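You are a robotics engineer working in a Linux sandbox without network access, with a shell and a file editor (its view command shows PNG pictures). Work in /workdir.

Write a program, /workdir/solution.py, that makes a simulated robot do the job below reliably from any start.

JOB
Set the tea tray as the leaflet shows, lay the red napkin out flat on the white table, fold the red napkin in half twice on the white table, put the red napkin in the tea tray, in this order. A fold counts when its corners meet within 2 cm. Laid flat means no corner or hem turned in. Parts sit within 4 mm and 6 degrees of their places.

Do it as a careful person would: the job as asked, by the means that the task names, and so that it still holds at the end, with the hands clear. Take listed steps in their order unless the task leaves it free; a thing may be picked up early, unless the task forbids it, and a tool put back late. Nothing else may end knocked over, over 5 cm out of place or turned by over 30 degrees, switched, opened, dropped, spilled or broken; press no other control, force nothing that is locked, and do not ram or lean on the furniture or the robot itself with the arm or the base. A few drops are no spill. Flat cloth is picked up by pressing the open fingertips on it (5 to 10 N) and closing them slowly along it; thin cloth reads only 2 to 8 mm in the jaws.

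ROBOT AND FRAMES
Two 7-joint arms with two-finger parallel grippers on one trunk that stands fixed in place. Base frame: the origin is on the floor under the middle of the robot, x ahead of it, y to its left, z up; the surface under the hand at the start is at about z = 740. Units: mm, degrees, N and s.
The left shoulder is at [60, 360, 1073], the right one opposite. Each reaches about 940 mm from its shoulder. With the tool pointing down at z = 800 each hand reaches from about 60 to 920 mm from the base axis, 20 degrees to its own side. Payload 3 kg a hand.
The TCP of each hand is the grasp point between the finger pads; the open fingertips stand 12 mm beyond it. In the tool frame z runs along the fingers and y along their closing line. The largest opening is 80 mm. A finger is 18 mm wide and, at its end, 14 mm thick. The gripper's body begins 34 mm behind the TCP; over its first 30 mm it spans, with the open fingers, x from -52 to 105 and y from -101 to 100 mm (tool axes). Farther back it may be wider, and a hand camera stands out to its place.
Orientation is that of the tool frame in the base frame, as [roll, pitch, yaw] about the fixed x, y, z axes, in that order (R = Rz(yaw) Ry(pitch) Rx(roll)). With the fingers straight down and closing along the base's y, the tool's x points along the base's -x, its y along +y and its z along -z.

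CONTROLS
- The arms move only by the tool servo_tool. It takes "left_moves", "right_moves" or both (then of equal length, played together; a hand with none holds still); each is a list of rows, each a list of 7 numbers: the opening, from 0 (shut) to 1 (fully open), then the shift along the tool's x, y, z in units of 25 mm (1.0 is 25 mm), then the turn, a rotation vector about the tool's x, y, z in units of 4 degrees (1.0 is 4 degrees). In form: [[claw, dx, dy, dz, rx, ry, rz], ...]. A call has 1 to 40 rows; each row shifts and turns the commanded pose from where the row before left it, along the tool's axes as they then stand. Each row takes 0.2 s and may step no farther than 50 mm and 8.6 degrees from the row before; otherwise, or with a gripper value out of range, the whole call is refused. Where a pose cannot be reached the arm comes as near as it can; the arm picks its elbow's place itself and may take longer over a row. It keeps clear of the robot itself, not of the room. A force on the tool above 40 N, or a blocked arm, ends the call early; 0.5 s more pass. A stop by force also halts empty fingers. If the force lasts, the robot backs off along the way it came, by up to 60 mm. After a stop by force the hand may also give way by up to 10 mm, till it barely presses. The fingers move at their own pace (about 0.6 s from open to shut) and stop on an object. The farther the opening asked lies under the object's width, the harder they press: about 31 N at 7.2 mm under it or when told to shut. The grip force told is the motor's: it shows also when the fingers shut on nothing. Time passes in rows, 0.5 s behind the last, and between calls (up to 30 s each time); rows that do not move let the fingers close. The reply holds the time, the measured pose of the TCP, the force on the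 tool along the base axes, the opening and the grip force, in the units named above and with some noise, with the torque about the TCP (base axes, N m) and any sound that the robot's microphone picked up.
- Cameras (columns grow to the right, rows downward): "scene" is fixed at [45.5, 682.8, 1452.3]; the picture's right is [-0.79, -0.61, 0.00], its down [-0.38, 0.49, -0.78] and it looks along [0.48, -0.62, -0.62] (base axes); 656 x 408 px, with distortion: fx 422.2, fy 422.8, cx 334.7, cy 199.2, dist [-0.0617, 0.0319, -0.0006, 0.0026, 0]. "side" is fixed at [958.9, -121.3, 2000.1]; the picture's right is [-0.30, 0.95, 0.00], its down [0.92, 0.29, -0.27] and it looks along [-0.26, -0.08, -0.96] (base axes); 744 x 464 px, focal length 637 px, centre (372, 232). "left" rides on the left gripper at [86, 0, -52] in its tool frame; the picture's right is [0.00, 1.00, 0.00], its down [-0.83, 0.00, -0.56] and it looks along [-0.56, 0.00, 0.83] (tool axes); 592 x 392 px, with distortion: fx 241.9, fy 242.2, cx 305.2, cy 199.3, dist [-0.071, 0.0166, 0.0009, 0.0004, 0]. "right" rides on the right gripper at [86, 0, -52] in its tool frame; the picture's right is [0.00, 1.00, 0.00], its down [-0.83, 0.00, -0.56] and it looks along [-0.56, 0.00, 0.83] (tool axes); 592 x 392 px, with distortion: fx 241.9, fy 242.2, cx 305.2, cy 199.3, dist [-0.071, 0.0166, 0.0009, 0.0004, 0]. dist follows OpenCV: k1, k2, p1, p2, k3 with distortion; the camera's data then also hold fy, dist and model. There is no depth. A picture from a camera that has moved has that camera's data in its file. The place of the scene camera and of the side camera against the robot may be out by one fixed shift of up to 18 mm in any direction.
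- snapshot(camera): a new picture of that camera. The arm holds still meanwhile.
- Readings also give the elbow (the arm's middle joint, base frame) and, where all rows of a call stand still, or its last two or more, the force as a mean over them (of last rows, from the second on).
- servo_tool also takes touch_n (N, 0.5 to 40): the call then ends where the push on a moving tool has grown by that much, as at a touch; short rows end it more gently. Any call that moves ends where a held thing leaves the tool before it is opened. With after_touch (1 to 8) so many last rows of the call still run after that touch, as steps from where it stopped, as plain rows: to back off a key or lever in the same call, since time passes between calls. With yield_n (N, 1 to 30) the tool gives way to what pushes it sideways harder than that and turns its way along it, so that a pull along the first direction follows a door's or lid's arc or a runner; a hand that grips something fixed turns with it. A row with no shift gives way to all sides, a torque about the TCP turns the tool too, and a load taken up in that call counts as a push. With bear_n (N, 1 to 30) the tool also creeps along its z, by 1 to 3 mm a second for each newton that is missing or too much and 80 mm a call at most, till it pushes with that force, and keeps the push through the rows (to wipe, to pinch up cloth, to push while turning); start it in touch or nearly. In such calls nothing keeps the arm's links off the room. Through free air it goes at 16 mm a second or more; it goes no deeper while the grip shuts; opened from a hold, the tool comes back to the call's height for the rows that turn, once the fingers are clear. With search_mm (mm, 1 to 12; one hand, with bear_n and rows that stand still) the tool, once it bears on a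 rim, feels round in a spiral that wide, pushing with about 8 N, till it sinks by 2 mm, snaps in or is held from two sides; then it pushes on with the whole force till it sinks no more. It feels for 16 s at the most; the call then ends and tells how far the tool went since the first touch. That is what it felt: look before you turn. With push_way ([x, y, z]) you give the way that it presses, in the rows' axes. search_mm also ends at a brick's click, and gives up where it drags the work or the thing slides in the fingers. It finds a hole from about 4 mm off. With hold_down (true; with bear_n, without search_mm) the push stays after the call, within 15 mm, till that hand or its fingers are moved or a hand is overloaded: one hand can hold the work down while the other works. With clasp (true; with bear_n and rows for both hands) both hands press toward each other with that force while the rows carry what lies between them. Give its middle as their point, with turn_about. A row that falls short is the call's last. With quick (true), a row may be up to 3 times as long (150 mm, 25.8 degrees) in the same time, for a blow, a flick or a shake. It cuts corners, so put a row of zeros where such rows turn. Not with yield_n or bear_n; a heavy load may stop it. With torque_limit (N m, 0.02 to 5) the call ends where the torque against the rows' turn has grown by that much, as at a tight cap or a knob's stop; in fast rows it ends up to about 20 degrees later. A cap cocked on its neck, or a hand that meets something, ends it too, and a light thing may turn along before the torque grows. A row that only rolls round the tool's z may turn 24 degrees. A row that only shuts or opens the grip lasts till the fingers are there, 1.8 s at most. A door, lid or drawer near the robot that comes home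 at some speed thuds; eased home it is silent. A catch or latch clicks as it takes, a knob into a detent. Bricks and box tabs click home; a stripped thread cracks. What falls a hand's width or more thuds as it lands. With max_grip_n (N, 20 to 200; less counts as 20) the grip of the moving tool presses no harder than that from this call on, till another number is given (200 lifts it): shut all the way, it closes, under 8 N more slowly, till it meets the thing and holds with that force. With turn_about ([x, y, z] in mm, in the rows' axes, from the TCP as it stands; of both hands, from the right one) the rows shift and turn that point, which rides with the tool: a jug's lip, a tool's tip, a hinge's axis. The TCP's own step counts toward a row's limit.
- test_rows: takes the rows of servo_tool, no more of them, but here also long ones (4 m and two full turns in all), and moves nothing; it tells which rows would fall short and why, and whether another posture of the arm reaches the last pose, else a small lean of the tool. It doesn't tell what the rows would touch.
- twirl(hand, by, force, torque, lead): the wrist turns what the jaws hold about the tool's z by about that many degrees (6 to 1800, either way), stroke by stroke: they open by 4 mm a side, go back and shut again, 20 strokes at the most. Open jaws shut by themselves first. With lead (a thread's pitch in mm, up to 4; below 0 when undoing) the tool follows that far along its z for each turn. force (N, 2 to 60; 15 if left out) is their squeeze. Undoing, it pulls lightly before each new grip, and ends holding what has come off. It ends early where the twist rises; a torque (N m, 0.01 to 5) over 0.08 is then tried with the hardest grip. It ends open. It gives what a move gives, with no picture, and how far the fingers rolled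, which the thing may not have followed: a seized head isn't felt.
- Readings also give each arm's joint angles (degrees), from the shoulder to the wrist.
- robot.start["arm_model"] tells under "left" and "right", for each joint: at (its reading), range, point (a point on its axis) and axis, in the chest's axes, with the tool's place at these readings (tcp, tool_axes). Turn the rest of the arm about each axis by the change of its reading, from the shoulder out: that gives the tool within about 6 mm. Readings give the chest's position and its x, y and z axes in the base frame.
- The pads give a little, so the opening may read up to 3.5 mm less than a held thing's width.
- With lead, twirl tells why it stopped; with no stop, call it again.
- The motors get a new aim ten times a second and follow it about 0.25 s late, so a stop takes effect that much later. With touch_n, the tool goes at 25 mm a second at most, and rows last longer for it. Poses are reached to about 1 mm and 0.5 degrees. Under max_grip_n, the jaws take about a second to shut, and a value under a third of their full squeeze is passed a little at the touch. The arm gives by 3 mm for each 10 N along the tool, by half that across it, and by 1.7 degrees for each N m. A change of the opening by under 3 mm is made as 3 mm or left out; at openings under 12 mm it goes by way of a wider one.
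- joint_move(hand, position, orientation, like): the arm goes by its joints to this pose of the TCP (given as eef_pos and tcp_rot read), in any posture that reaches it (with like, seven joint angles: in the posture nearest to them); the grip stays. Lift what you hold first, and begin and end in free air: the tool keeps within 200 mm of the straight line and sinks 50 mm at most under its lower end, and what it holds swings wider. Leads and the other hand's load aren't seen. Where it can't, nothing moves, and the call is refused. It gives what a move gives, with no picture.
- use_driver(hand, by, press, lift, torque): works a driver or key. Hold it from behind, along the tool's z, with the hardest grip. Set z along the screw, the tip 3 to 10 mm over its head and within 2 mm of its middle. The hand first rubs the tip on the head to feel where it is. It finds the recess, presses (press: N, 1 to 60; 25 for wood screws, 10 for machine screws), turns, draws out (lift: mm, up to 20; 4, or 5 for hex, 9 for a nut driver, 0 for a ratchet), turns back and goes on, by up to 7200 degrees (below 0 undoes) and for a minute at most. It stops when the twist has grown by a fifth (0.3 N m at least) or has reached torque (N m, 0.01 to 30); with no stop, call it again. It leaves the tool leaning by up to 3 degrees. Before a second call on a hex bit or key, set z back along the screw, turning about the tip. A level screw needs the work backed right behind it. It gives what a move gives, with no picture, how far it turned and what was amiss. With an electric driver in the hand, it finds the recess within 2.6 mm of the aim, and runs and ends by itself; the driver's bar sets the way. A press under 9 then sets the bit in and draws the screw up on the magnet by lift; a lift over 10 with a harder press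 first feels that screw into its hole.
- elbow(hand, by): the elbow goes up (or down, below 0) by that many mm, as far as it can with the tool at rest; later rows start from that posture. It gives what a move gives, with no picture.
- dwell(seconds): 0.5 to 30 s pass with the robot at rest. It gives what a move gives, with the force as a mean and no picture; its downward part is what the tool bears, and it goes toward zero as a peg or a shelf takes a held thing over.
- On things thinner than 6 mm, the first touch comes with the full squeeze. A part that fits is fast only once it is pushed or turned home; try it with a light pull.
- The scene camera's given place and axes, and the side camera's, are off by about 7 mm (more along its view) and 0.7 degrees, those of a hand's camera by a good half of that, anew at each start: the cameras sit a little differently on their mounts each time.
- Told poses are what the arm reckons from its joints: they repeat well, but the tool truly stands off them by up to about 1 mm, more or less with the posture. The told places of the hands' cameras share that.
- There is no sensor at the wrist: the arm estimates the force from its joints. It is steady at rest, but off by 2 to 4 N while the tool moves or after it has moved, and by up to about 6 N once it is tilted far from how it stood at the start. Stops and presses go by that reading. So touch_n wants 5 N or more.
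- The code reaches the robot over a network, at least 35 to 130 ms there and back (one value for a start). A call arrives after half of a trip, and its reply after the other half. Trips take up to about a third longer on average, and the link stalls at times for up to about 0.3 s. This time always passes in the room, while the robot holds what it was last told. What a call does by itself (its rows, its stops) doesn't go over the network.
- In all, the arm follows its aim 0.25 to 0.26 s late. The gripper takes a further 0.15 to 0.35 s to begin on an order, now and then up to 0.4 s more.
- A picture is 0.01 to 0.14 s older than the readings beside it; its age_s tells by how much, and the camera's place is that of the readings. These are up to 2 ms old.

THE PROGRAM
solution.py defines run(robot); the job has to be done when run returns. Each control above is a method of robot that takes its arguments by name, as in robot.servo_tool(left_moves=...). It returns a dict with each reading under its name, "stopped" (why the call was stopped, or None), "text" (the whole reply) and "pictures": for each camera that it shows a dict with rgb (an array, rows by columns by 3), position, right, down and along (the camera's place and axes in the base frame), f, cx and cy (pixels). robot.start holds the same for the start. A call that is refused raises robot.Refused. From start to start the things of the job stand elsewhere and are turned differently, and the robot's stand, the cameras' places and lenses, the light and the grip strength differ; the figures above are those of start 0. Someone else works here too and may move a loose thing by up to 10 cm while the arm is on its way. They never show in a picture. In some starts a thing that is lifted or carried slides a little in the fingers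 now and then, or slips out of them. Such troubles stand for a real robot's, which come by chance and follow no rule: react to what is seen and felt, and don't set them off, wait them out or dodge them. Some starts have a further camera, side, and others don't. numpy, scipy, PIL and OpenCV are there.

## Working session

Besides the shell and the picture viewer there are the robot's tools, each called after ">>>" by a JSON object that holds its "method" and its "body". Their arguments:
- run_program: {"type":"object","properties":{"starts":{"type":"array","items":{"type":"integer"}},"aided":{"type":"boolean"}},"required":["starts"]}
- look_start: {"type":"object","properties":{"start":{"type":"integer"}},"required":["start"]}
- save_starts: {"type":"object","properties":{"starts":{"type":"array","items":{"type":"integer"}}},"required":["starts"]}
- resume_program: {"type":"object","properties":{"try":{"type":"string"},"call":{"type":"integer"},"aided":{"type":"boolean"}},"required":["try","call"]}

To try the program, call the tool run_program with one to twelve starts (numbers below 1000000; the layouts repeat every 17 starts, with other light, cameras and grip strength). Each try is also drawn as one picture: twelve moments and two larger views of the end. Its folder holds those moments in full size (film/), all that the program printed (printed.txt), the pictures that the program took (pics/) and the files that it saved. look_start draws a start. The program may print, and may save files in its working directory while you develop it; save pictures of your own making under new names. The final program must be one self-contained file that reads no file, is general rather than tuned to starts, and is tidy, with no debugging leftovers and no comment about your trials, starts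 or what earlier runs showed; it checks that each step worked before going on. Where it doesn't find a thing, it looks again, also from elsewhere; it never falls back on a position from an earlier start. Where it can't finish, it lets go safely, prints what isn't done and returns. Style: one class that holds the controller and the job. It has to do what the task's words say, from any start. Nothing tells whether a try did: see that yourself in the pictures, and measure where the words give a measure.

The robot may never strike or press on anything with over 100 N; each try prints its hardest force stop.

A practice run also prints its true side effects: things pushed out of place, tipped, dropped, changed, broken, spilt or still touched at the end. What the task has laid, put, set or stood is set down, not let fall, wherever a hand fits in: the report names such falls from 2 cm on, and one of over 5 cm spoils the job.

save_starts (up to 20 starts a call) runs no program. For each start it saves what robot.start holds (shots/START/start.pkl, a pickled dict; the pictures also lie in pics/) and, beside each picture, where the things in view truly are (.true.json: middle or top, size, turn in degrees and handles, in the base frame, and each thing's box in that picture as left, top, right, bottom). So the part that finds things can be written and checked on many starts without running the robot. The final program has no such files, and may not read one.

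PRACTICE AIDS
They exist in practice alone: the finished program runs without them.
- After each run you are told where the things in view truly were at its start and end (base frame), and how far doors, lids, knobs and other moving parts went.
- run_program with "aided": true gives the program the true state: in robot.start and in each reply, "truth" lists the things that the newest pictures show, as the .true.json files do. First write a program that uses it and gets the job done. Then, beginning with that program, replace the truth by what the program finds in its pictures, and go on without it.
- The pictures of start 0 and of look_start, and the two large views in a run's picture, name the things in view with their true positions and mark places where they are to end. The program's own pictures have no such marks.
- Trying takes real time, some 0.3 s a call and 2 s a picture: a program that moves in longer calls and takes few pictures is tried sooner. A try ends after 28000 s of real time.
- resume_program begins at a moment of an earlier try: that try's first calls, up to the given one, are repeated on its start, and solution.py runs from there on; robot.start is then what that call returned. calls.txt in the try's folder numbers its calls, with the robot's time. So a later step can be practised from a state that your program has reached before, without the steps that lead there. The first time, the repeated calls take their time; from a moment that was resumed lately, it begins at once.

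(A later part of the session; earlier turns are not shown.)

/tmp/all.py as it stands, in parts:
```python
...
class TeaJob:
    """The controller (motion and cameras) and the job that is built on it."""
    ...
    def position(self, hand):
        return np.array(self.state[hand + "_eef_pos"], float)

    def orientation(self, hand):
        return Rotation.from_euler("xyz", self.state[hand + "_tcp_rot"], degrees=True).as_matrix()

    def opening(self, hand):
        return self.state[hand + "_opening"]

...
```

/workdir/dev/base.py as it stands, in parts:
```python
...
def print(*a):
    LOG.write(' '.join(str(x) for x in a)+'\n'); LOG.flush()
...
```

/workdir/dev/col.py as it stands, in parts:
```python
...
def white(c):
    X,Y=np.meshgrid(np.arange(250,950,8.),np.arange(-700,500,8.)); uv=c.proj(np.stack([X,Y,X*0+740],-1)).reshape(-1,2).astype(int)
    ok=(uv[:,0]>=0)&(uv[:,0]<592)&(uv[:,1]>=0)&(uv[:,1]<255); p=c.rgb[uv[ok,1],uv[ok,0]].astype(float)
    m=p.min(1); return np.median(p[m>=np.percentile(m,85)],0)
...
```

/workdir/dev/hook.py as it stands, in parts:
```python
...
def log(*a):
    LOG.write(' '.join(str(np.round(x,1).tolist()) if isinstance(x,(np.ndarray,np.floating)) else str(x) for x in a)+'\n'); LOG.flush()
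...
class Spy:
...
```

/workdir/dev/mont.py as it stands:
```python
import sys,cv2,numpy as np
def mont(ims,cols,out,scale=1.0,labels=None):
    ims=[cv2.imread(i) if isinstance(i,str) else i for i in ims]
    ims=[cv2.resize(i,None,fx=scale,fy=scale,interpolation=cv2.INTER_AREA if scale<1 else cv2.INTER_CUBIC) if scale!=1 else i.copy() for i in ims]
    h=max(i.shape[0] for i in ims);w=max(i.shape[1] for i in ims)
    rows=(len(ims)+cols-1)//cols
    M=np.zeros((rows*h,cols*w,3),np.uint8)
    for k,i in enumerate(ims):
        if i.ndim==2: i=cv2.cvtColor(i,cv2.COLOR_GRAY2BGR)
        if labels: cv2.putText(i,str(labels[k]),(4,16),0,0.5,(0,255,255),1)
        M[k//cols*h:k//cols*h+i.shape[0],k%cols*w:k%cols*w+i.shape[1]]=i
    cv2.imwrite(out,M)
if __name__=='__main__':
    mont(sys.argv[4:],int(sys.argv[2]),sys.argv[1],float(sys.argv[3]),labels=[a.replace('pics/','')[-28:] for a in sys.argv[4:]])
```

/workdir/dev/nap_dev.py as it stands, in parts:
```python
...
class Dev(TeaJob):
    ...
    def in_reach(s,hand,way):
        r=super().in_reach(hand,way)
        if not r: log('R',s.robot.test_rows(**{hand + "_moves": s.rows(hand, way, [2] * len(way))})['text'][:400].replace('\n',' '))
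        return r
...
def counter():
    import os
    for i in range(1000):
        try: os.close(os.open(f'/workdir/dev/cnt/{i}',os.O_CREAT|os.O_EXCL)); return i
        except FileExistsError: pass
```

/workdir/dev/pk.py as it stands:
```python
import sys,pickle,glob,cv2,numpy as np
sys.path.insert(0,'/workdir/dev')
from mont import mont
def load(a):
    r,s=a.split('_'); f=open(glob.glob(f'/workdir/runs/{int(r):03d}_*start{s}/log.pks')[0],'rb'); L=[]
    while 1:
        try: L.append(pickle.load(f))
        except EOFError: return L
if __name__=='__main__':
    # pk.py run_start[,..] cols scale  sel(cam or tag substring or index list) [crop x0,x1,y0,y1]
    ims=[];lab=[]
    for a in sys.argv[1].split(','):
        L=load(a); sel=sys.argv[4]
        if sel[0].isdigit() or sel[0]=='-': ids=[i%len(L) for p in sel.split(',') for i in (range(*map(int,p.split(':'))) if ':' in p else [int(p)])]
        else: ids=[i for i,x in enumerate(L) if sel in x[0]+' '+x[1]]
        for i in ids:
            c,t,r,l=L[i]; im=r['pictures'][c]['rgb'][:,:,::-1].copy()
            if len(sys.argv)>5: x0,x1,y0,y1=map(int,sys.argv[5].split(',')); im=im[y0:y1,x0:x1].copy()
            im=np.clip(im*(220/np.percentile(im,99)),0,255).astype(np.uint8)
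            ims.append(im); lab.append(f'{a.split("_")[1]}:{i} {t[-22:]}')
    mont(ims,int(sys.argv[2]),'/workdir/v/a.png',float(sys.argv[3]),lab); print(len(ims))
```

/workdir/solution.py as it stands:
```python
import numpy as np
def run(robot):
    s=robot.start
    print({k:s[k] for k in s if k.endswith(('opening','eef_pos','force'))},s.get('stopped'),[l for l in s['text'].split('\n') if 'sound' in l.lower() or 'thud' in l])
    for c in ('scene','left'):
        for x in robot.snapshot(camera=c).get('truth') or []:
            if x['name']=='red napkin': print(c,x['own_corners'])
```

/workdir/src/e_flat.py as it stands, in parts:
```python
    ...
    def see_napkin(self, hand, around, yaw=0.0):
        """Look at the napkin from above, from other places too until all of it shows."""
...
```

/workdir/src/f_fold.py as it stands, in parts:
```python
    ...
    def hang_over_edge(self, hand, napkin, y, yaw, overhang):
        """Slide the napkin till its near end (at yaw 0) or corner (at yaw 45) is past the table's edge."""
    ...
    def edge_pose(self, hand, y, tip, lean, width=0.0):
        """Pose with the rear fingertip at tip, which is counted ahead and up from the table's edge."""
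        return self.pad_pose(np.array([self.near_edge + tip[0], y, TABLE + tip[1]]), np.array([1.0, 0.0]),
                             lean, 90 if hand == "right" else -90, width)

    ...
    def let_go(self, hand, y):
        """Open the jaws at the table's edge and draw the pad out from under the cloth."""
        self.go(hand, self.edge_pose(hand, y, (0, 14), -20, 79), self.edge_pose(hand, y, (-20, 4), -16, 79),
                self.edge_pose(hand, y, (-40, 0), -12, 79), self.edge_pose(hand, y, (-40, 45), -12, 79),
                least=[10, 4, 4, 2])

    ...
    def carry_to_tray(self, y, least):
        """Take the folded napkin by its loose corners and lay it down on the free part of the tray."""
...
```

```bash
cd /workdir; cat > dev/trace.py <<'E'
def traced(s,cam='scene',hand='right'):
    """log the napkin's corners after every move"""
    base=s.move
    def move(ways,**k):
        r=base(ways,**k); import sys; f=sys._getframe(1)
        while f.f_code.co_name in('go','fly','both'): f=f.f_back
        s.robot.tag=' trace'; s.robot.snapshot(camera=cam); s.robot.tag=''
        C=np.array(s.robot.T['red napkin']['own_corners']); L=(C-s.position(hand))@s.orientation(hand)
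        log('X',f.f_code.co_name,'open',s.opening(hand),'rel c1',' '.join('(%d,%d,%d)'%tuple(c) for c in C-C[1]),'max %.0f'%np.linalg.norm(C[:,None]-C,axis=2).max(),'tool',' '.join('(%d,%d,%d)'%(l[0],l[1],12-l[2]) for l in L)); return r
    s.move=move
def truth_state(s):
    s.robot.snapshot(camera='scene'); t=np.array(s.robot.T["white table_top"]["top"][:2])-[50,93]
    s.tray=np.append(t,0.); s.near_edge=t[0]-274; s.left_edge=t[1]+639; s.wall=t[1]-450; s.claw={h:min(1,s.opening(h)/80) for h in HANDS}
E
cat > dev/e41.py <<'E'
exec(open('/workdir/dev/trace.py').read())
def run(robot):
    s=Dev(Spy(robot)); truth_state(s); traced(s,'right')
    C=np.array(s.robot.T['red napkin']['own_corners'])
    s.carry_to_tray(C[:,1].mean(),2.75)
    print(''.join(l for l in open('log.txt') if l[0] in 'XRH'))
E
cat > mk.sh <<'E'
#!/bin/bash
cd /workdir; rm -f dev/cnt/*; cat src/[a-g]_*.py dev/hook.py dev/nap_dev.py dev/trace.py dev/$1.py | grep -v "^exec(open" > solution.py; python -c "compile(open('/workdir/solution.py').read(),'s','exec')" && echo built $1
E
./mk.sh e41
```

```text
built e41
```

>>> {"method": "resume_program", "body": {"try": "077_start211", "call": 217, "aided": true}}

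```text
start 211: the program ran to its end; ended at 470 s after 26 calls; force stops 0; side effects: none; picture: runs/083_start211/film.png
truly, at the start (base frame, mm): tea glass middle [322.0, 116.0, 784.0], turned -125.0 degrees; tea infuser middle [422.0, -413.0, 776.0], turned 170.0 degrees; sugar pot middle [342.0, -216.0, 768.0], turned 89.0 degrees; sugar pot lid middle [290.0, 19.0, 756.0], turned -133.0 degrees; milk jug middle [325.0, -80.0, 774.0], turned 97.0 degrees; red napkin middle [442.0, 328.0, 744.0], its own corners [[479.0, 292.0, 741.0], [579.0, 487.0, 741.0], [405.0, 302.0, 741.0], [301.0, 179.0, 741.0]], 70% lying open; white table top [575.0, -17.0, 740.0], turned 90.0 degrees; tea tray top [525.0, -62.0, 747.0], turned -90.0 degrees; tea tray middle [525.0, -110.0, 750.0], turned -90.0 degrees; leaflet middle [782.0, -232.0, 873.0], turned -88.0 degrees; pizza box lid flap middle [458.0, 640.0, 741.0], turned to 0.0 degrees (shut 90.0, open 0.0)
truly, at the end (base frame, mm): tea glass middle [612.0, -238.0, 791.0], turned -125.0 degrees; tea infuser middle [613.0, -238.0, 811.0], turned 170.0 degrees; sugar pot middle [525.0, -239.0, 775.0], turned -1.0 degrees; sugar pot lid middle [524.0, -238.0, 811.0], turned -88.0 degrees; milk jug middle [438.0, -239.0, 781.0], turned 97.0 degrees; red napkin middle [510.0, -40.0, 750.0], its own corners [[436.0, 33.0, 760.0], [437.0, 35.0, 761.0], [439.0, 23.0, 763.0], [449.0, 20.0, 747.0]], 26% lying open; white table top [575.0, -17.0, 740.0], turned 90.0 degrees; tea tray top [525.0, -62.0, 747.0], turned -90.0 degrees; tea tray middle [525.0, -110.0, 750.0], turned -90.0 degrees; pizza box lid flap middle [458.0, 640.0, 741.0], turned to 0.0 degrees (shut 90.0, open 0.0); pizza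 box right lid wing middle [340.0, 759.0, 741.0], turned to 0.0 degrees (shut 90.0, open 0.0); pizza box lid middle [458.0, 763.0, 741.0], turned to 0.0 degrees (shut 90.0, open 0.0); pizza box left lid wing middle [575.0, 759.0, 741.0], turned to 0.0 degrees (shut 90.0, open 0.0); leaflet middle [782.0, -232.0, 873.0], turned -88.0 degrees; pizza box back wall middle [458.0, 890.0, 741.0], turned to -0.0 degrees (shut 90.0, open 0.0); pizza box right back ear middle [331.0, 890.0, 741.0], turned to 0.0 degrees (shut 90.0, open 0.0)
truly, parts that move: pizza box lid flap turns from 90 (shut) to 0 (open) degrees: 0 at the start, 0 to 0 on the way, 0 at the end; pizza box right lid wing turns from 90 (shut) to 0 (open) degrees: 0 at the start, 0 to 0 on the way, 0 at the end; pizza box lid turns from 90 (shut) to 0 (open) degrees: 0 at the start, 0 to 0 on the way, 0 at the end; pizza box left lid wing turns from 90 (shut) to 0 (open) degrees: 0 at the start, 0 to 0 on the way, 0 at the end; pizza box back wall turns from 90 (shut) to 0 (open) degrees: -0 at the start, -0 to -0 on the way, -0 at the end; pizza box right back ear turns from 90 (shut) to 0 (open) degrees: 0 at the start, 0 to 0 on the way, 0 at the end; pizza box left back ear turns from 90 (shut) to 0 (open) degrees: 0 at the start, 0 to 0 on the way, 0 at the end
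X scoop open 80.0 rel c1 (0,-2,-1) (0,0,0) (6,-4,10) (8,-2,0) max 13 tool (-1,49,-46) (-3,49,-45) (0,41,-37) (-1,41,-47)
R right hand would fall short: row 4, 5, 6 (row 4: the arm would meet the robot's body; short by 3.0 mm and 4.0 degrees; another posture of the arm reaches the last pose)
R right hand would fall short: row 5, 6 (row 5: the arm would meet the robot's body; short by 8.0 mm and 3.0 degrees; another posture of the arm reaches the last pose)
X scoop open 80.0 rel c1 (1,-2,-1) (0,0,0) (8,-7,27) (2,-1,-4) max 32 tool (0,38,14) (-1,38,15) (5,17,34) (-1,39,11)
X scoop open 3.5 rel c1 (5,0,-4) (0,0,0) (7,-6,-1) (17,0,-20) max 26 tool (0,2,31) (0,4,37) (5,-1,33) (0,0,11)
H right 3.5  
X carry_to_tray open 3.2 rel c1 (0,0,-4) (0,0,0) (-2,-7,-5) (2,-1,-25) max 25 tool (0,2,33) (0,2,37) (5,-1,32) (-1,0,12)
X carry_to_tray open 3.5 rel c1 (1,-1,-5) (0,0,0) (-1,-8,-4) (6,-5,-25) max 26 tool (0,3,33) (0,3,38) (5,0,33) (-1,1,12)
X let_down open 3.5 rel c1 (2,-1,-4) (0,0,0) (-1,-8,-3) (8,-7,-24) max 26 tool (0,2,32) (0,2,37) (6,0,32) (0,0,11)
X let_down open 16.5 rel c1 (1,-2,-3) (0,0,0) (6,-16,1) (10,-11,-25) max 29 tool (0,11,31) (-1,12,35) (5,-2,31) (0,7,6)
X let_down open 56.5 rel c1 (-1,-2,-1) (0,0,0) (2,-12,2) (12,-15,-14) max 24 tool (1,19,0) (-1,20,0) (6,10,0) (1,4,-17)
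X let_down open 56.5 rel c1 (-1,-2,-1) (0,0,0) (2,-12,2) (12,-15,-14) max 24 tool (0,19,-71) (-1,20,-70) (5,10,-68) (0,1,-84)
```

```bash
cd /workdir; for d in runs/07[34]_* runs/076_*; do l=$(grep "^T scooped right" $d/log.txt | tail -1); r=$(grep -c "^R " $d/log.txt); s=${d##*start}; [ $(echo "$l" | grep -o "(" | wc -l) -eq 4 ] && echo $s L$((s%17)) R$r ${l#T scooped right}; done; python dev/pk.py 83_211 4 0.8 1:9
```

```text
68 L0 R0 open 3.0 lean 32 (-4,0,26) (-7,-1,25) (1,0,13) (-2,0,20)
69 L1 R0 open 3.1 lean 32 (-4,0,28) (0,0,29) (4,0,25) (-2,1,19)
70 L2 R0 open 2.9 lean 32 (-4,0,28) (1,-1,23) (6,-1,18) (-1,0,20)
71 L3 R0 open 3.2 lean 33 (-4,0,30) (0,0,29) (8,0,24) (-1,0,22)
72 L4 R0 open 3.0 lean 32 (-6,0,26) (2,0,22) (8,0,17) (-3,0,16)
73 L5 R0 open 3.1 lean 32 (-3,0,29) (2,0,24) (5,0,20) (-1,0,18)
74 L6 R0 open 2.9 lean 32 (-1,0,28) (3,0,25) (8,0,18) (2,1,21)
75 L7 R0 open 3.2 lean 24 (-2,-2,32) (-21,0,26) (14,0,24) (-4,0,20)
76 L8 R0 open 3.4 lean 32 (-3,0,25) (1,0,20) (2,0,18) (0,0,17)
77 L9 R0 open 3.3 lean 32 (-4,1,31) (-6,-1,27) (7,0,16) (-3,1,16)
78 L10 R0 open 3.2 lean 32 (-1,0,28) (7,0,22) (10,0,18) (0,1,17)
79 L11 R0 open 3.1 lean 32 (-1,0,29) (4,0,24) (9,0,16) (0,0,21)
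85 L0 R0 open 3.1 lean 32 (0,0,26) (-1,0,37) (0,0,30) (-1,0,18)
87 L2 R0 open 3.2 lean 32 (0,0,32) (-3,0,36) (-2,0,30) (1,1,25)
92 L7 R15 open 3.5 lean 23 (-7,0,14) (-4,1,12) (-2,-4,40) (-4,1,5)
93 L8 R0 open 3.0 lean 32 (5,0,20) (-5,1,38) (-8,0,34) (6,0,7)
94 L9 R0 open 3.2 lean 32 (0,0,28) (-2,0,34) (4,0,26) (1,1,20)
96 L11 R0 open 3.0 lean 32 (-12,1,24) (-2,2,39) (-5,0,36) (-9,1,9)
100 L15 R0 open 3.3 lean 32 (-2,0,36) (-5,-1,39) (-2,-2,37) (0,0,24)
101 L16 R0 open 3.1 lean 32 (-3,0,32) (-2,0,35) (4,-1,29) (-2,0,22)
102 L0 R0 open 3.1 lean 32 (-3,0,32) (-3,0,33) (2,-1,26) (-3,0,19)
103 L1 R0 open 3.1 lean 32 (-3,0,31) (-5,0,33) (-2,0,29) (-2,0,25)
106 L4 R0 open 3.4 lean 32 (-1,0,32) (0,0,35) (4,-1,32) (0,0,20)
111 L9 R0 open 3.1 lean 32 (-11,0,31) (-2,0,36) (2,-1,33) (-7,0,23)
113 L11 R0 open 3.2 lean 32 (-6,0,35) (-3,0,36) (2,0,33) (-4,1,24)
126 L7 R4 open 3.2 lean 32 (-8,0,29) (0,0,32) (3,0,27) (-2,0,16)
97 L12 R0 open 3.4 lean 32 (-5,0,33) (-4,0,37) (-3,-1,30) (-4,1,21)
98 L13 R0 open 3.0 lean 32 (-7,0,32) (-2,0,36) (1,0,33) (-2,0,20)
99 L14 R0 open 3.4 lean 32 (-5,1,35) (-3,0,39) (0,0,35) (-3,1,23)
8
```

View /workdir/v/a.png

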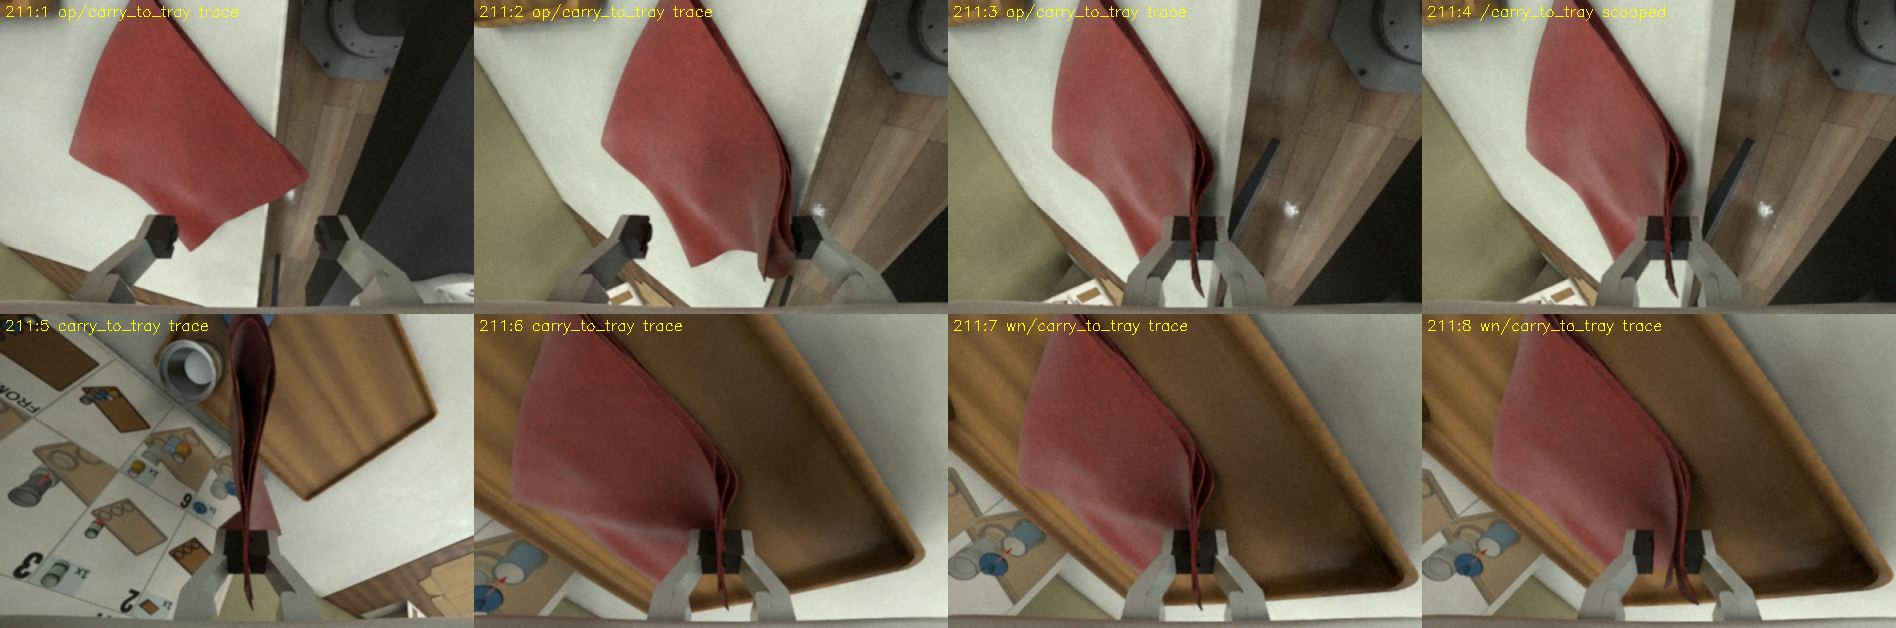

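```bash
cd /workdir; cat > dev/e42.py <<'E'
def run(robot):
    s=Dev(Spy(robot)); truth_state(s)
    for y in (177,100,260):
        s.fly('right',*s.edge_pose('right',y,(-32,45),-12,79),clear=TABLE+130)
        print('y',y)
        for z in (-35,-23,-12,-2):
            row=[]
            for x in (-42,-32,-20,-10):
                if y!=177 and x not in(-42,-10): continue
                lo,hi=0,48
                for k in range(4):
                    m=(lo+hi)/2
                    if TeaJob.in_reach(s,'right',[s.edge_pose('right',y,(x,z),-m,79)]): lo=m
                    else: hi=m
                row.append((x,lo))
            print(' z',z,row)
E
./mk.sh e42
```

```text
built e42
```

>>> {"method": "resume_program", "body": {"try": "077_start211", "call": 217, "aided": true}}

```text
start 211: the program ran to its end; ended at 445 s after 132 calls; force stops 0; side effects: none; picture: runs/084_start211/film.png
truly, at the start (base frame, mm): tea glass middle [322.0, 116.0, 784.0], turned -125.0 degrees; tea infuser middle [422.0, -413.0, 776.0], turned 170.0 degrees; sugar pot middle [342.0, -216.0, 768.0], turned 89.0 degrees; sugar pot lid middle [290.0, 19.0, 756.0], turned -133.0 degrees; milk jug middle [325.0, -80.0, 774.0], turned 97.0 degrees; red napkin middle [442.0, 328.0, 744.0], its own corners [[479.0, 292.0, 741.0], [579.0, 487.0, 741.0], [405.0, 302.0, 741.0], [301.0, 179.0, 741.0]], 70% lying open; white table top [575.0, -17.0, 740.0], turned 90.0 degrees; tea tray top [525.0, -62.0, 747.0], turned -90.0 degrees; tea tray middle [525.0, -110.0, 750.0], turned -90.0 degrees; leaflet middle [782.0, -232.0, 873.0], turned -88.0 degrees; pizza box lid flap middle [458.0, 640.0, 741.0], turned to 0.0 degrees (shut 90.0, open 0.0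)
truly, at the end (base frame, mm): tea glass middle [612.0, -238.0, 791.0], turned -125.0 degrees; tea infuser middle [613.0, -238.0, 811.0], turned 170.0 degrees; sugar pot middle [525.0, -239.0, 775.0], turned -1.0 degrees; sugar pot lid middle [524.0, -238.0, 811.0], turned -88.0 degrees; milk jug middle [438.0, -239.0, 781.0], turned 97.0 degrees; red napkin middle [326.0, 177.0, 743.0], its own corners [[219.0, 179.0, 737.0], [219.0, 181.0, 738.0], [225.0, 177.0, 748.0], [227.0, 179.0, 738.0]], 27% lying open; white table top [575.0, -17.0, 740.0], turned 90.0 degrees; tea tray top [525.0, -62.0, 747.0], turned -90.0 degrees; pizza box lid flap middle [458.0, 640.0, 741.0], turned to 0.0 degrees (shut 90.0, open 0.0); pizza box right lid wing middle [340.0, 759.0, 741.0], turned to 0.0 degrees (shut 90.0, open 0.0); pizza box lid middle [458.0, 763.0, 741.0], turned to 0.0 degrees (shut 90.0, open 0.0); pizza box left lid wing middle [575.0, 759.0, 741.0], turned to 0.0 degrees (shut 90.0, open 0.0); pizza box back wall middle [458.0, 890.0, 741.0], turned to -0.0 degrees (shut 90.0, open 0.0); pizza box right back ear middle [331.0, 890.0, 741.0], turned to 0.0 degrees (shut 90.0, open 0.0); pizza box left back ear middle [585.0, 890.0, 741.0], turned to 0.0 degrees (shut 90.0, open 0.0)
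truly, parts that move: pizza box lid flap turns from 90 (shut) to 0 (open) degrees: 0 at the start, 0 to 0 on the way, 0 at the end; pizza box right lid wing turns from 90 (shut) to 0 (open) degrees: 0 at the start, 0 to 0 on the way, 0 at the end; pizza box lid turns from 90 (shut) to 0 (open) degrees: 0 at the start, 0 to 0 on the way, 0 at the end; pizza box left lid wing turns from 90 (shut) to 0 (open) degrees: 0 at the start, 0 to 0 on the way, 0 at the end; pizza box back wall turns from 90 (shut) to 0 (open) degrees: -0 at the start, -0 to -0 on the way, -0 at the end; pizza box right back ear turns from 90 (shut) to 0 (open) degrees: 0 at the start, 0 to 0 on the way, 0 at the end; pizza box left back ear turns from 90 (shut) to 0 (open) degrees: 0 at the start, 0 to 0 on the way, 0 at the end
y 177
 z -35 [(-42, 9.0), (-32, 9.0), (-20, 12.0), (-10, 18.0)]
 z -23 [(-42, 21.0), (-32, 21.0), (-20, 21.0), (-10, 24.0)]
 z -12 [(-42, 30.0), (-32, 30.0), (-20, 30.0), (-10, 33.0)]
 z -2 [(-42, 39.0), (-32, 39.0), (-20, 39.0), (-10, 42.0)]
y 100
 z -35 [(-42, 9.0), (-10, 18.0)]
 z -23 [(-42, 21.0), (-10, 24.0)]
 z -12 [(-42, 30.0), (-10, 33.0)]
 z -2 [(-42, 39.0), (-10, 42.0)]
y 260
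 z -35 [(-42, 9.0), (-10, 18.0)]
 z -23 [(-42, 18.0), (-10, 24.0)]
 z -12 [(-42, 18.0), (-10, 33.0)]
 z -2 [(-42, 21.0), (-10, 36.0)]
```

```bash
cd /workdir; cat > dev/e43.py <<'E'
PATHS={
 'diag':[(-42,-2,-12),(-40,-20,-19),(-24,-23,-21),(-17,-16,-26),(-10,-9,-32),(-7,-5,-32),(-5,-2,-32),(-2,4,-32),(2,9,-32)],
 'out':[(-42,-2,-12),(-40,-20,-19),(-10,-23,-23),(-8,-18,-23),(-7,-8,-32),(-5,-2,-32),(-2,4,-32),(2,9,-32)],
 'flat':[(-42,-2,-20),(-42,-12,-29),(-27,-12,-30),(-18,-7,-35),(-10,-3,-40),(-5,1,-40),(-2,5,-38),(2,9,-32)],
}
def corners(s,hand='right'):
    s.robot.snapshot(camera=hand); return np.array(s.robot.T['red napkin']['own_corners'])
def depth(s,hand='right'):
    L=(corners(s)-s.position(hand))@s.orientation(hand); return (12-L[:,2]).round().astype(int).tolist()
def trial(s,name,hand='right'):
    s.fly(hand,*s.edge_pose(hand,177,(-42,45),-12,79),clear=TABLE+130)
    C=corners(s); y=C[:,1].mean(); over=(s.near_edge-C[:,0]).astype(int).tolist(); zz=(C[:,2]-740).astype(int).tolist()
    way=[s.edge_pose(hand,y,p[:2],p[2],79) for p in PATHS[name]]; ok=TeaJob.in_reach(s,hand,way)
    s.go(hand,*way,step=6,rest=1,touch_n=18); d1=depth(s)
    widths,tips=np.linspace(79,0,11),np.linspace(*SCOOP[-2:],13)
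    s.go(hand,*[(*s.edge_pose(hand,y,tips[i],-32,widths[max(0,i-2)])[:2],widths[min(i,10)]/80) for i in range(1,13)],step=6)
    d2=depth(s); print(name,ok,'over',over,'z',zz,'risen',d1,'shut',d2,'gain',np.subtract(d2,over),s.opening(hand))
    s.let_go(hand,y)
def run(robot):
    s=Dev(Spy(robot)); truth_state(s); s.robot.T
    for k,name in enumerate(SEQ):
        if k:
            s.white={'right':s.white.get('right')} if s.white else {}
            s.hang_over_edge('right',s.see_napkin('right',np.array([326.,177])),177,45,29)
        trial(s,name)
SEQ=['diag','flat','out','diag','flat','out']
E
./mk.sh e43
```

```text
built e43
```

>>> {"method": "resume_program", "body": {"try": "077_start211", "call": 217, "aided": true}}

```text
start 211: the program ran to its end; ended at 573 s after 71 calls; force stops 0; side effects: none; picture: runs/085_start211/film.png
truly, at the start (base frame, mm): tea glass middle [322.0, 116.0, 784.0], turned -125.0 degrees; tea infuser middle [422.0, -413.0, 776.0], turned 170.0 degrees; sugar pot middle [342.0, -216.0, 768.0], turned 89.0 degrees; sugar pot lid middle [290.0, 19.0, 756.0], turned -133.0 degrees; milk jug middle [325.0, -80.0, 774.0], turned 97.0 degrees; red napkin middle [442.0, 328.0, 744.0], its own corners [[479.0, 292.0, 741.0], [579.0, 487.0, 741.0], [405.0, 302.0, 741.0], [301.0, 179.0, 741.0]], 70% lying open; white table top [575.0, -17.0, 740.0], turned 90.0 degrees; tea tray top [525.0, -62.0, 747.0], turned -90.0 degrees; tea tray middle [525.0, -110.0, 750.0], turned -90.0 degrees; leaflet middle [782.0, -232.0, 873.0], turned -88.0 degrees; pizza box lid flap middle [458.0, 640.0, 741.0], turned to 0.0 degrees (shut 90.0, open 0.0)
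truly, at the end (base frame, mm): tea glass middle [612.0, -238.0, 791.0], turned -125.0 degrees; tea infuser middle [613.0, -238.0, 811.0], turned 170.0 degrees; sugar pot middle [525.0, -239.0, 775.0], turned -1.0 degrees; sugar pot lid middle [524.0, -238.0, 811.0], turned -88.0 degrees; milk jug middle [438.0, -239.0, 781.0], turned 97.0 degrees; red napkin middle [309.0, 176.0, 744.0], its own corners [[258.0, 188.0, 742.0], [235.0, 187.0, 738.0], [218.0, 173.0, 766.0], [266.0, 190.0, 741.0]], 26% lying open; white table top [575.0, -17.0, 740.0], turned 90.0 degrees; tea tray top [525.0, -62.0, 747.0], turned -90.0 degrees; pizza box lid flap middle [458.0, 640.0, 741.0], turned to 0.0 degrees (shut 90.0, open 0.0); pizza box right lid wing middle [340.0, 759.0, 741.0], turned to 0.0 degrees (shut 90.0, open 0.0); pizza box lid middle [458.0, 763.0, 741.0], turned to 0.0 degrees (shut 90.0, open 0.0); pizza box left lid wing middle [575.0, 759.0, 741.0], turned to 0.0 degrees (shut 90.0, open 0.0); tea tray middle [525.0, -110.0, 750.0], turned -90.0 degrees; pizza box back wall middle [458.0, 890.0, 741.0], turned to -0.0 degrees (shut 90.0, open 0.0); pizza box right back ear middle [331.0, 890.0, 741.0], turned to 0.0 degrees (shut 90.0, open 0.0); pizza box left back ear middle [585.0, 890.0, 741.0], turned to 0.0 degrees (shut 90.0, open 0.0)
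truly, parts that move: pizza box lid flap turns from 90 (shut) to 0 (open) degrees: 0 at the start, 0 to 0 on the way, 0 at the end; pizza box right lid wing turns from 90 (shut) to 0 (open) degrees: 0 at the start, 0 to 0 on the way, 0 at the end; pizza box lid turns from 90 (shut) to 0 (open) degrees: 0 at the start, 0 to 0 on the way, 0 at the end; pizza box left lid wing turns from 90 (shut) to 0 (open) degrees: 0 at the start, 0 to 0 on the way, 0 at the end; pizza box back wall turns from 90 (shut) to 0 (open) degrees: -0 at the start, -0 to -0 on the way, -0 at the end; pizza box right back ear turns from 90 (shut) to 0 (open) degrees: 0 at the start, 0 to 0 on the way, 0 at the end; pizza box left back ear turns from 90 (shut) to 0 (open) degrees: 0 at the start, 0 to 0 on the way, 0 at the end
diag False over [32, 32, 26, 24] z [-3, -2, 8, -2] risen [17, 18, 25, 15] shut [24, 27, 31, 15] gain [-8 -5  5 -9] 3.2
flat False over [29, 34, 30, 24] z [-4, -7, 6, -5] risen [0, 0, 9, -4] shut [3, 6, 6, -1] gain [-26 -28 -24 -25] 3.0
out True over [31, 31, 25, 28] z [-16, -15, 11, -14] risen [0, 5, 34, -10] shut [2, 21, 34, -11] gain [-29 -10   9 -39] 3.5
diag False over [26, 27, 32, 2] z [-24, -25, 4, -22] risen [-5, -5, 23, -11] shut [-8, -6, 39, -18] gain [-34 -33   7 -20] 3.5
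flat False over [14, 18, 35, -11] z [-23, -22, 17, 1] risen [-23, -20, 22, -14] shut [5, 0, 34, -19] gain [ -9 -18  -1  -8] 2.2
out False over [27, 21, 33, -9] z [-29, -2, 23, 2] risen [-10, 14, 43, 8] shut [-18, 1, 41, -20] gain [-45 -20   8 -11] 3.0
```

```bash
cd /workdir; cat > dev/e44.py <<'E'
TAIL=[(-5,-2,-32),(-2,4,-32),(2,9,-32)]
PATHS=[
 ('out',[(-42,-2,-12),(-40,-20,-18),(-10,-23,-23),(-8,-18,-23),(-7,-8,-32)]+TAIL),
 ('diag',[(-42,-2,-12),(-40,-20,-18),(-24,-23,-20),(-17,-16,-25),(-10,-9,-31),(-7,-5,-32)]+TAIL),
 ('mid',[(-42,-2,-12),(-40,-20,-18),(-22,-23,-20),(-14,-18,-25),(-7,-9,-32)]+TAIL),
 ('high',[(-42,-2,-12),(-40,-20,-18),(-22,-23,-20),(-12,-18,-25),(-7,-9,-32),(-6,-2,-38),(-3,6,-42),(1,11,-38),(2,11,-32)]),
]
def corners(s,hand='right'):
    s.robot.snapshot(camera=hand); return np.array(s.robot.T['red napkin']['own_corners'])
def depth(s,hand='right'):
    L=(corners(s)-s.position(hand))@s.orientation(hand); return (12-L[:,2]).round().astype(int).tolist()
class X(Dev):
    def scoop(s,hand,y,least):
        name,P=PATHS[counter()%len(PATHS)]
        s.fly(hand,*s.edge_pose(hand,y,(-42,45),-12,79),clear=TABLE+130)
        C=corners(s); over=(s.near_edge-C[:,0]).astype(int).tolist(); zz=(C[:,2]-740).astype(int).tolist()
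        way=[s.edge_pose(hand,y,p[:2],p[2],79) for p in P]; ok=TeaJob.in_reach(s,hand,way)
        s.go(hand,*way,step=6,rest=1,touch_n=18); d1=depth(s)
        widths,tips=np.linspace(79,0,11),np.linspace(P[-1][:2],SCOOP[-1],13)
        s.go(hand,*[(*s.edge_pose(hand,y,tips[i],-32,widths[max(0,i-2)])[:2],widths[min(i,10)]/80) for i in range(1,13)],step=6)
        d2=depth(s); print(name,ok,'over',over,'z',zz,'risen',d1,'shut',d2,'gain',np.subtract(d2,over),s.opening(hand)); return True
def run(robot):
    s=X(Spy(robot)); truth_state(s)
    s.carry_to_tray(np.array(s.robot.T['red napkin']['own_corners'])[:,1].mean(),2.75)
    C=corners(s); print((C-C[1]).astype(int).tolist())
E
./mk.sh e44
```

```text
built e44
```

>>> {"method": "resume_program", "body": {"try": "077_start211", "call": 217, "aided": true}}

```text
start 211: the program ran to its end; ended at 469 s after 16 calls; force stops 0; side effects: none; picture: runs/086_start211/film.png
truly, at the start (base frame, mm): tea glass middle [322.0, 116.0, 784.0], turned -125.0 degrees; tea infuser middle [422.0, -413.0, 776.0], turned 170.0 degrees; sugar pot middle [342.0, -216.0, 768.0], turned 89.0 degrees; sugar pot lid middle [290.0, 19.0, 756.0], turned -133.0 degrees; milk jug middle [325.0, -80.0, 774.0], turned 97.0 degrees; red napkin middle [442.0, 328.0, 744.0], its own corners [[479.0, 292.0, 741.0], [579.0, 487.0, 741.0], [405.0, 302.0, 741.0], [301.0, 179.0, 741.0]], 70% lying open; white table top [575.0, -17.0, 740.0], turned 90.0 degrees; tea tray top [525.0, -62.0, 747.0], turned -90.0 degrees; tea tray middle [525.0, -110.0, 750.0], turned -90.0 degrees; leaflet middle [782.0, -232.0, 873.0], turned -88.0 degrees; pizza box lid flap middle [458.0, 640.0, 741.0], turned to 0.0 degrees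 (shut 90.0, open 0.0)
truly, at the end (base frame, mm): tea glass middle [612.0, -238.0, 791.0], turned -125.0 degrees; tea infuser middle [613.0, -238.0, 811.0], turned 170.0 degrees; sugar pot middle [525.0, -239.0, 775.0], turned -1.0 degrees; sugar pot lid middle [524.0, -238.0, 811.0], turned -88.0 degrees; milk jug middle [438.0, -239.0, 781.0], turned 97.0 degrees; red napkin middle [508.0, -40.0, 749.0], its own corners [[434.0, 35.0, 748.0], [435.0, 36.0, 749.0], [436.0, 25.0, 755.0], [439.0, 29.0, 748.0]], 26% lying open; white table top [575.0, -17.0, 740.0], turned 90.0 degrees; tea tray top [525.0, -62.0, 747.0], turned -90.0 degrees; tea tray middle [525.0, -110.0, 750.0], turned -90.0 degrees; pizza box lid flap middle [458.0, 640.0, 741.0], turned to 0.0 degrees (shut 90.0, open 0.0); pizza box right lid wing middle [340.0, 759.0, 741.0], turned to 0.0 degrees (shut 90.0, open 0.0); pizza box lid middle [458.0, 763.0, 741.0], turned to 0.0 degrees (shut 90.0, open 0.0); pizza box left lid wing middle [575.0, 759.0, 741.0], turned to 0.0 degrees (shut 90.0, open 0.0); leaflet middle [782.0, -232.0, 873.0], turned -88.0 degrees; pizza box back wall middle [458.0, 890.0, 741.0], turned to -0.0 degrees (shut 90.0, open 0.0); pizza box right back ear middle [331.0, 890.0, 741.0], turned to 0.0 degrees (shut 90.0, open 0.0)
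truly, parts that move: pizza box lid flap turns from 90 (shut) to 0 (open) degrees: 0 at the start, 0 to 0 on the way, 0 at the end; pizza box right lid wing turns from 90 (shut) to 0 (open) degrees: 0 at the start, 0 to 0 on the way, 0 at the end; pizza box lid turns from 90 (shut) to 0 (open) degrees: 0 at the start, 0 to 0 on the way, 0 at the end; pizza box left lid wing turns from 90 (shut) to 0 (open) degrees: 0 at the start, 0 to 0 on the way, 0 at the end; pizza box back wall turns from 90 (shut) to 0 (open) degrees: -0 at the start, -0 to -0 on the way, -0 at the end; pizza box right back ear turns from 90 (shut) to 0 (open) degrees: 0 at the start, 0 to 0 on the way, 0 at the end; pizza box left back ear turns from 90 (shut) to 0 (open) degrees: 0 at the start, 0 to 0 on the way, 0 at the end
out True over [32, 32, 26, 24] z [-3, -2, 8, -2] risen [31, 35, 30, 19] shut [32, 39, 34, 19] gain [ 0  7  8 -5] 3.2
[[-1, -1, -1], [0, 0, 0], [1, -11, 6], [4, -7, -1]]
```

>>> {"method": "resume_program", "body": {"try": "077_start211", "call": 217, "aided": true}}

```text
start 211: the program ran to its end; ended at 468 s after 16 calls; force stops 0; side effects: none; picture: runs/087_start211/film.png
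truly, at the start (base frame, mm): tea glass middle [322.0, 116.0, 784.0], turned -125.0 degrees; tea infuser middle [422.0, -413.0, 776.0], turned 170.0 degrees; sugar pot middle [342.0, -216.0, 768.0], turned 89.0 degrees; sugar pot lid middle [290.0, 19.0, 756.0], turned -133.0 degrees; milk jug middle [325.0, -80.0, 774.0], turned 97.0 degrees; red napkin middle [442.0, 328.0, 744.0], its own corners [[479.0, 292.0, 741.0], [579.0, 487.0, 741.0], [405.0, 302.0, 741.0], [301.0, 179.0, 741.0]], 70% lying open; white table top [575.0, -17.0, 740.0], turned 90.0 degrees; tea tray top [525.0, -62.0, 747.0], turned -90.0 degrees; tea tray middle [525.0, -110.0, 750.0], turned -90.0 degrees; leaflet middle [782.0, -232.0, 873.0], turned -88.0 degrees; pizza box lid flap middle [458.0, 640.0, 741.0], turned to 0.0 degrees (shut 90.0, open 0.0)
truly, at the end (base frame, mm): tea glass middle [612.0, -238.0, 791.0], turned -125.0 degrees; tea infuser middle [613.0, -238.0, 811.0], turned 170.0 degrees; sugar pot middle [525.0, -239.0, 775.0], turned -1.0 degrees; sugar pot lid middle [524.0, -238.0, 811.0], turned -88.0 degrees; milk jug middle [438.0, -239.0, 781.0], turned 97.0 degrees; red napkin middle [510.0, -40.0, 750.0], its own corners [[435.0, 36.0, 748.0], [436.0, 35.0, 749.0], [438.0, 24.0, 760.0], [442.0, 28.0, 748.0]], 26% lying open; white table top [575.0, -17.0, 740.0], turned 90.0 degrees; tea tray top [525.0, -62.0, 747.0], turned -90.0 degrees; tea tray middle [525.0, -110.0, 750.0], turned -90.0 degrees; pizza box lid flap middle [458.0, 640.0, 741.0], turned to 0.0 degrees (shut 90.0, open 0.0); pizza box right lid wing middle [340.0, 759.0, 741.0], turned to 0.0 degrees (shut 90.0, open 0.0); pizza box lid middle [458.0, 763.0, 741.0], turned to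 0.0 degrees (shut 90.0, open 0.0); pizza box left lid wing middle [575.0, 759.0, 741.0], turned to 0.0 degrees (shut 90.0, open 0.0); leaflet middle [782.0, -232.0, 873.0], turned -88.0 degrees; pizza box back wall middle [458.0, 890.0, 741.0], turned to -0.0 degrees (shut 90.0, open 0.0); pizza box right back ear middle [331.0, 890.0, 741.0], turned to 0.0 degrees (shut 90.0, open 0.0)
truly, parts that move: pizza box lid flap turns from 90 (shut) to 0 (open) degrees: 0 at the start, 0 to 0 on the way, 0 at the end; pizza box right lid wing turns from 90 (shut) to 0 (open) degrees: 0 at the start, 0 to 0 on the way, 0 at the end; pizza box lid turns from 90 (shut) to 0 (open) degrees: 0 at the start, 0 to 0 on the way, 0 at the end; pizza box left lid wing turns from 90 (shut) to 0 (open) degrees: 0 at the start, 0 to 0 on the way, 0 at the end; pizza box back wall turns from 90 (shut) to 0 (open) degrees: -0 at the start, -0 to -0 on the way, -0 at the end; pizza box right back ear turns from 90 (shut) to 0 (open) degrees: 0 at the start, 0 to 0 on the way, 0 at the end; pizza box left back ear turns from 90 (shut) to 0 (open) degrees: 0 at the start, 0 to 0 on the way, 0 at the end
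diag True over [32, 32, 26, 24] z [-3, -2, 8, -2] risen [19, 20, 28, 18] shut [34, 39, 35, 16] gain [ 2  7  9 -8] 3.2
[[-1, 1, -1], [0, 0, 0], [2, -11, 11], [6, -7, -1]]
```

>>> {"method": "resume_program", "body": {"try": "077_start211", "call": 217, "aided": true}}

```text
start 211: the program ran to its end; ended at 469 s after 16 calls; force stops 0; side effects: none; picture: runs/088_start211/film.png
truly, at the start (base frame, mm): tea glass middle [322.0, 116.0, 784.0], turned -125.0 degrees; tea infuser middle [422.0, -413.0, 776.0], turned 170.0 degrees; sugar pot middle [342.0, -216.0, 768.0], turned 89.0 degrees; sugar pot lid middle [290.0, 19.0, 756.0], turned -133.0 degrees; milk jug middle [325.0, -80.0, 774.0], turned 97.0 degrees; red napkin middle [442.0, 328.0, 744.0], its own corners [[479.0, 292.0, 741.0], [579.0, 487.0, 741.0], [405.0, 302.0, 741.0], [301.0, 179.0, 741.0]], 70% lying open; white table top [575.0, -17.0, 740.0], turned 90.0 degrees; tea tray top [525.0, -62.0, 747.0], turned -90.0 degrees; tea tray middle [525.0, -110.0, 750.0], turned -90.0 degrees; leaflet middle [782.0, -232.0, 873.0], turned -88.0 degrees; pizza box lid flap middle [458.0, 640.0, 741.0], turned to 0.0 degrees (shut 90.0, open 0.0)
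truly, at the end (base frame, mm): tea glass middle [612.0, -238.0, 791.0], turned -125.0 degrees; tea infuser middle [613.0, -238.0, 811.0], turned 170.0 degrees; sugar pot middle [525.0, -239.0, 775.0], turned -1.0 degrees; sugar pot lid middle [524.0, -238.0, 811.0], turned -88.0 degrees; milk jug middle [438.0, -239.0, 781.0], turned 97.0 degrees; red napkin middle [512.0, -44.0, 749.0], its own corners [[437.0, 34.0, 749.0], [438.0, 34.0, 750.0], [440.0, 24.0, 755.0], [442.0, 26.0, 748.0]], 27% lying open; white table top [575.0, -17.0, 740.0], turned 90.0 degrees; tea tray top [525.0, -62.0, 747.0], turned -90.0 degrees; tea tray middle [525.0, -110.0, 750.0], turned -90.0 degrees; pizza box lid flap middle [458.0, 640.0, 741.0], turned to 0.0 degrees (shut 90.0, open 0.0); pizza box right lid wing middle [340.0, 759.0, 741.0], turned to 0.0 degrees (shut 90.0, open 0.0); pizza box lid middle [458.0, 763.0, 741.0], turned to 0.0 degrees (shut 90.0, open 0.0); pizza box left lid wing middle [575.0, 759.0, 741.0], turned to 0.0 degrees (shut 90.0, open 0.0); leaflet middle [782.0, -232.0, 873.0], turned -88.0 degrees; pizza box back wall middle [458.0, 890.0, 741.0], turned to -0.0 degrees (shut 90.0, open 0.0); pizza box right back ear middle [331.0, 890.0, 741.0], turned to 0.0 degrees (shut 90.0, open 0.0)
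truly, parts that move: pizza box lid flap turns from 90 (shut) to 0 (open) degrees: 0 at the start, 0 to 0 on the way, 0 at the end; pizza box right lid wing turns from 90 (shut) to 0 (open) degrees: 0 at the start, 0 to 0 on the way, 0 at the end; pizza box lid turns from 90 (shut) to 0 (open) degrees: 0 at the start, 0 to 0 on the way, 0 at the end; pizza box left lid wing turns from 90 (shut) to 0 (open) degrees: 0 at the start, 0 to 0 on the way, 0 at the end; pizza box back wall turns from 90 (shut) to 0 (open) degrees: -0 at the start, -0 to -0 on the way, -0 at the end; pizza box right back ear turns from 90 (shut) to 0 (open) degrees: 0 at the start, 0 to 0 on the way, 0 at the end; pizza box left back ear turns from 90 (shut) to 0 (open) degrees: 0 at the start, 0 to 0 on the way, 0 at the end
mid True over [32, 32, 26, 24] z [-3, -2, 8, -2] risen [32, 35, 30, 18] shut [33, 37, 32, 18] gain [ 1  5  6 -6] 3.2
[[-1, 0, -1], [0, 0, 0], [2, -10, 5], [4, -8, -2]]
```

>>> {"method": "resume_program", "body": {"try": "077_start211", "call": 217, "aided": true}}

```text
start 211: the program ran to its end; ended at 469 s after 16 calls; force stops 0; side effects: none; picture: runs/089_start211/film.png
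truly, at the start (base frame, mm): tea glass middle [322.0, 116.0, 784.0], turned -125.0 degrees; tea infuser middle [422.0, -413.0, 776.0], turned 170.0 degrees; sugar pot middle [342.0, -216.0, 768.0], turned 89.0 degrees; sugar pot lid middle [290.0, 19.0, 756.0], turned -133.0 degrees; milk jug middle [325.0, -80.0, 774.0], turned 97.0 degrees; red napkin middle [442.0, 328.0, 744.0], its own corners [[479.0, 292.0, 741.0], [579.0, 487.0, 741.0], [405.0, 302.0, 741.0], [301.0, 179.0, 741.0]], 70% lying open; white table top [575.0, -17.0, 740.0], turned 90.0 degrees; tea tray top [525.0, -62.0, 747.0], turned -90.0 degrees; tea tray middle [525.0, -110.0, 750.0], turned -90.0 degrees; leaflet middle [782.0, -232.0, 873.0], turned -88.0 degrees; pizza box lid flap middle [458.0, 640.0, 741.0], turned to 0.0 degrees (shut 90.0, open 0.0)
truly, at the end (base frame, mm): tea glass middle [612.0, -238.0, 791.0], turned -125.0 degrees; tea infuser middle [613.0, -238.0, 811.0], turned 170.0 degrees; sugar pot middle [525.0, -239.0, 775.0], turned -1.0 degrees; sugar pot lid middle [524.0, -238.0, 811.0], turned -88.0 degrees; milk jug middle [438.0, -239.0, 781.0], turned 97.0 degrees; red napkin middle [511.0, -41.0, 750.0], its own corners [[436.0, 36.0, 749.0], [437.0, 36.0, 750.0], [439.0, 25.0, 754.0], [442.0, 28.0, 748.0]], 26% lying open; white table top [575.0, -17.0, 740.0], turned 90.0 degrees; tea tray top [525.0, -62.0, 747.0], turned -90.0 degrees; tea tray middle [525.0, -110.0, 750.0], turned -90.0 degrees; pizza box lid flap middle [458.0, 640.0, 741.0], turned to 0.0 degrees (shut 90.0, open 0.0); pizza box right lid wing middle [340.0, 759.0, 741.0], turned to 0.0 degrees (shut 90.0, open 0.0); pizza box lid middle [458.0, 763.0, 741.0], turned to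 0.0 degrees (shut 90.0, open 0.0); pizza box left lid wing middle [575.0, 759.0, 741.0], turned to 0.0 degrees (shut 90.0, open 0.0); leaflet middle [782.0, -232.0, 873.0], turned -88.0 degrees; pizza box back wall middle [458.0, 890.0, 741.0], turned to -0.0 degrees (shut 90.0, open 0.0); pizza box right back ear middle [331.0, 890.0, 741.0], turned to 0.0 degrees (shut 90.0, open 0.0)
truly, parts that move: pizza box lid flap turns from 90 (shut) to 0 (open) degrees: 0 at the start, 0 to 0 on the way, 0 at the end; pizza box right lid wing turns from 90 (shut) to 0 (open) degrees: 0 at the start, 0 to 0 on the way, 0 at the end; pizza box lid turns from 90 (shut) to 0 (open) degrees: 0 at the start, 0 to 0 on the way, 0 at the end; pizza box left lid wing turns from 90 (shut) to 0 (open) degrees: 0 at the start, 0 to 0 on the way, 0 at the end; pizza box back wall turns from 90 (shut) to 0 (open) degrees: -0 at the start, -0 to -0 on the way, -0 at the end; pizza box right back ear turns from 90 (shut) to 0 (open) degrees: 0 at the start, 0 to 0 on the way, 0 at the end; pizza box left back ear turns from 90 (shut) to 0 (open) degrees: 0 at the start, 0 to 0 on the way, 0 at the end
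high True over [32, 32, 26, 24] z [-3, -2, 8, -2] risen [20, 21, 28, 18] shut [32, 38, 33, 17] gain [ 0  6  7 -7] 3.2
[[-1, 0, -1], [0, 0, 0], [2, -11, 4], [5, -8, -2]]
```

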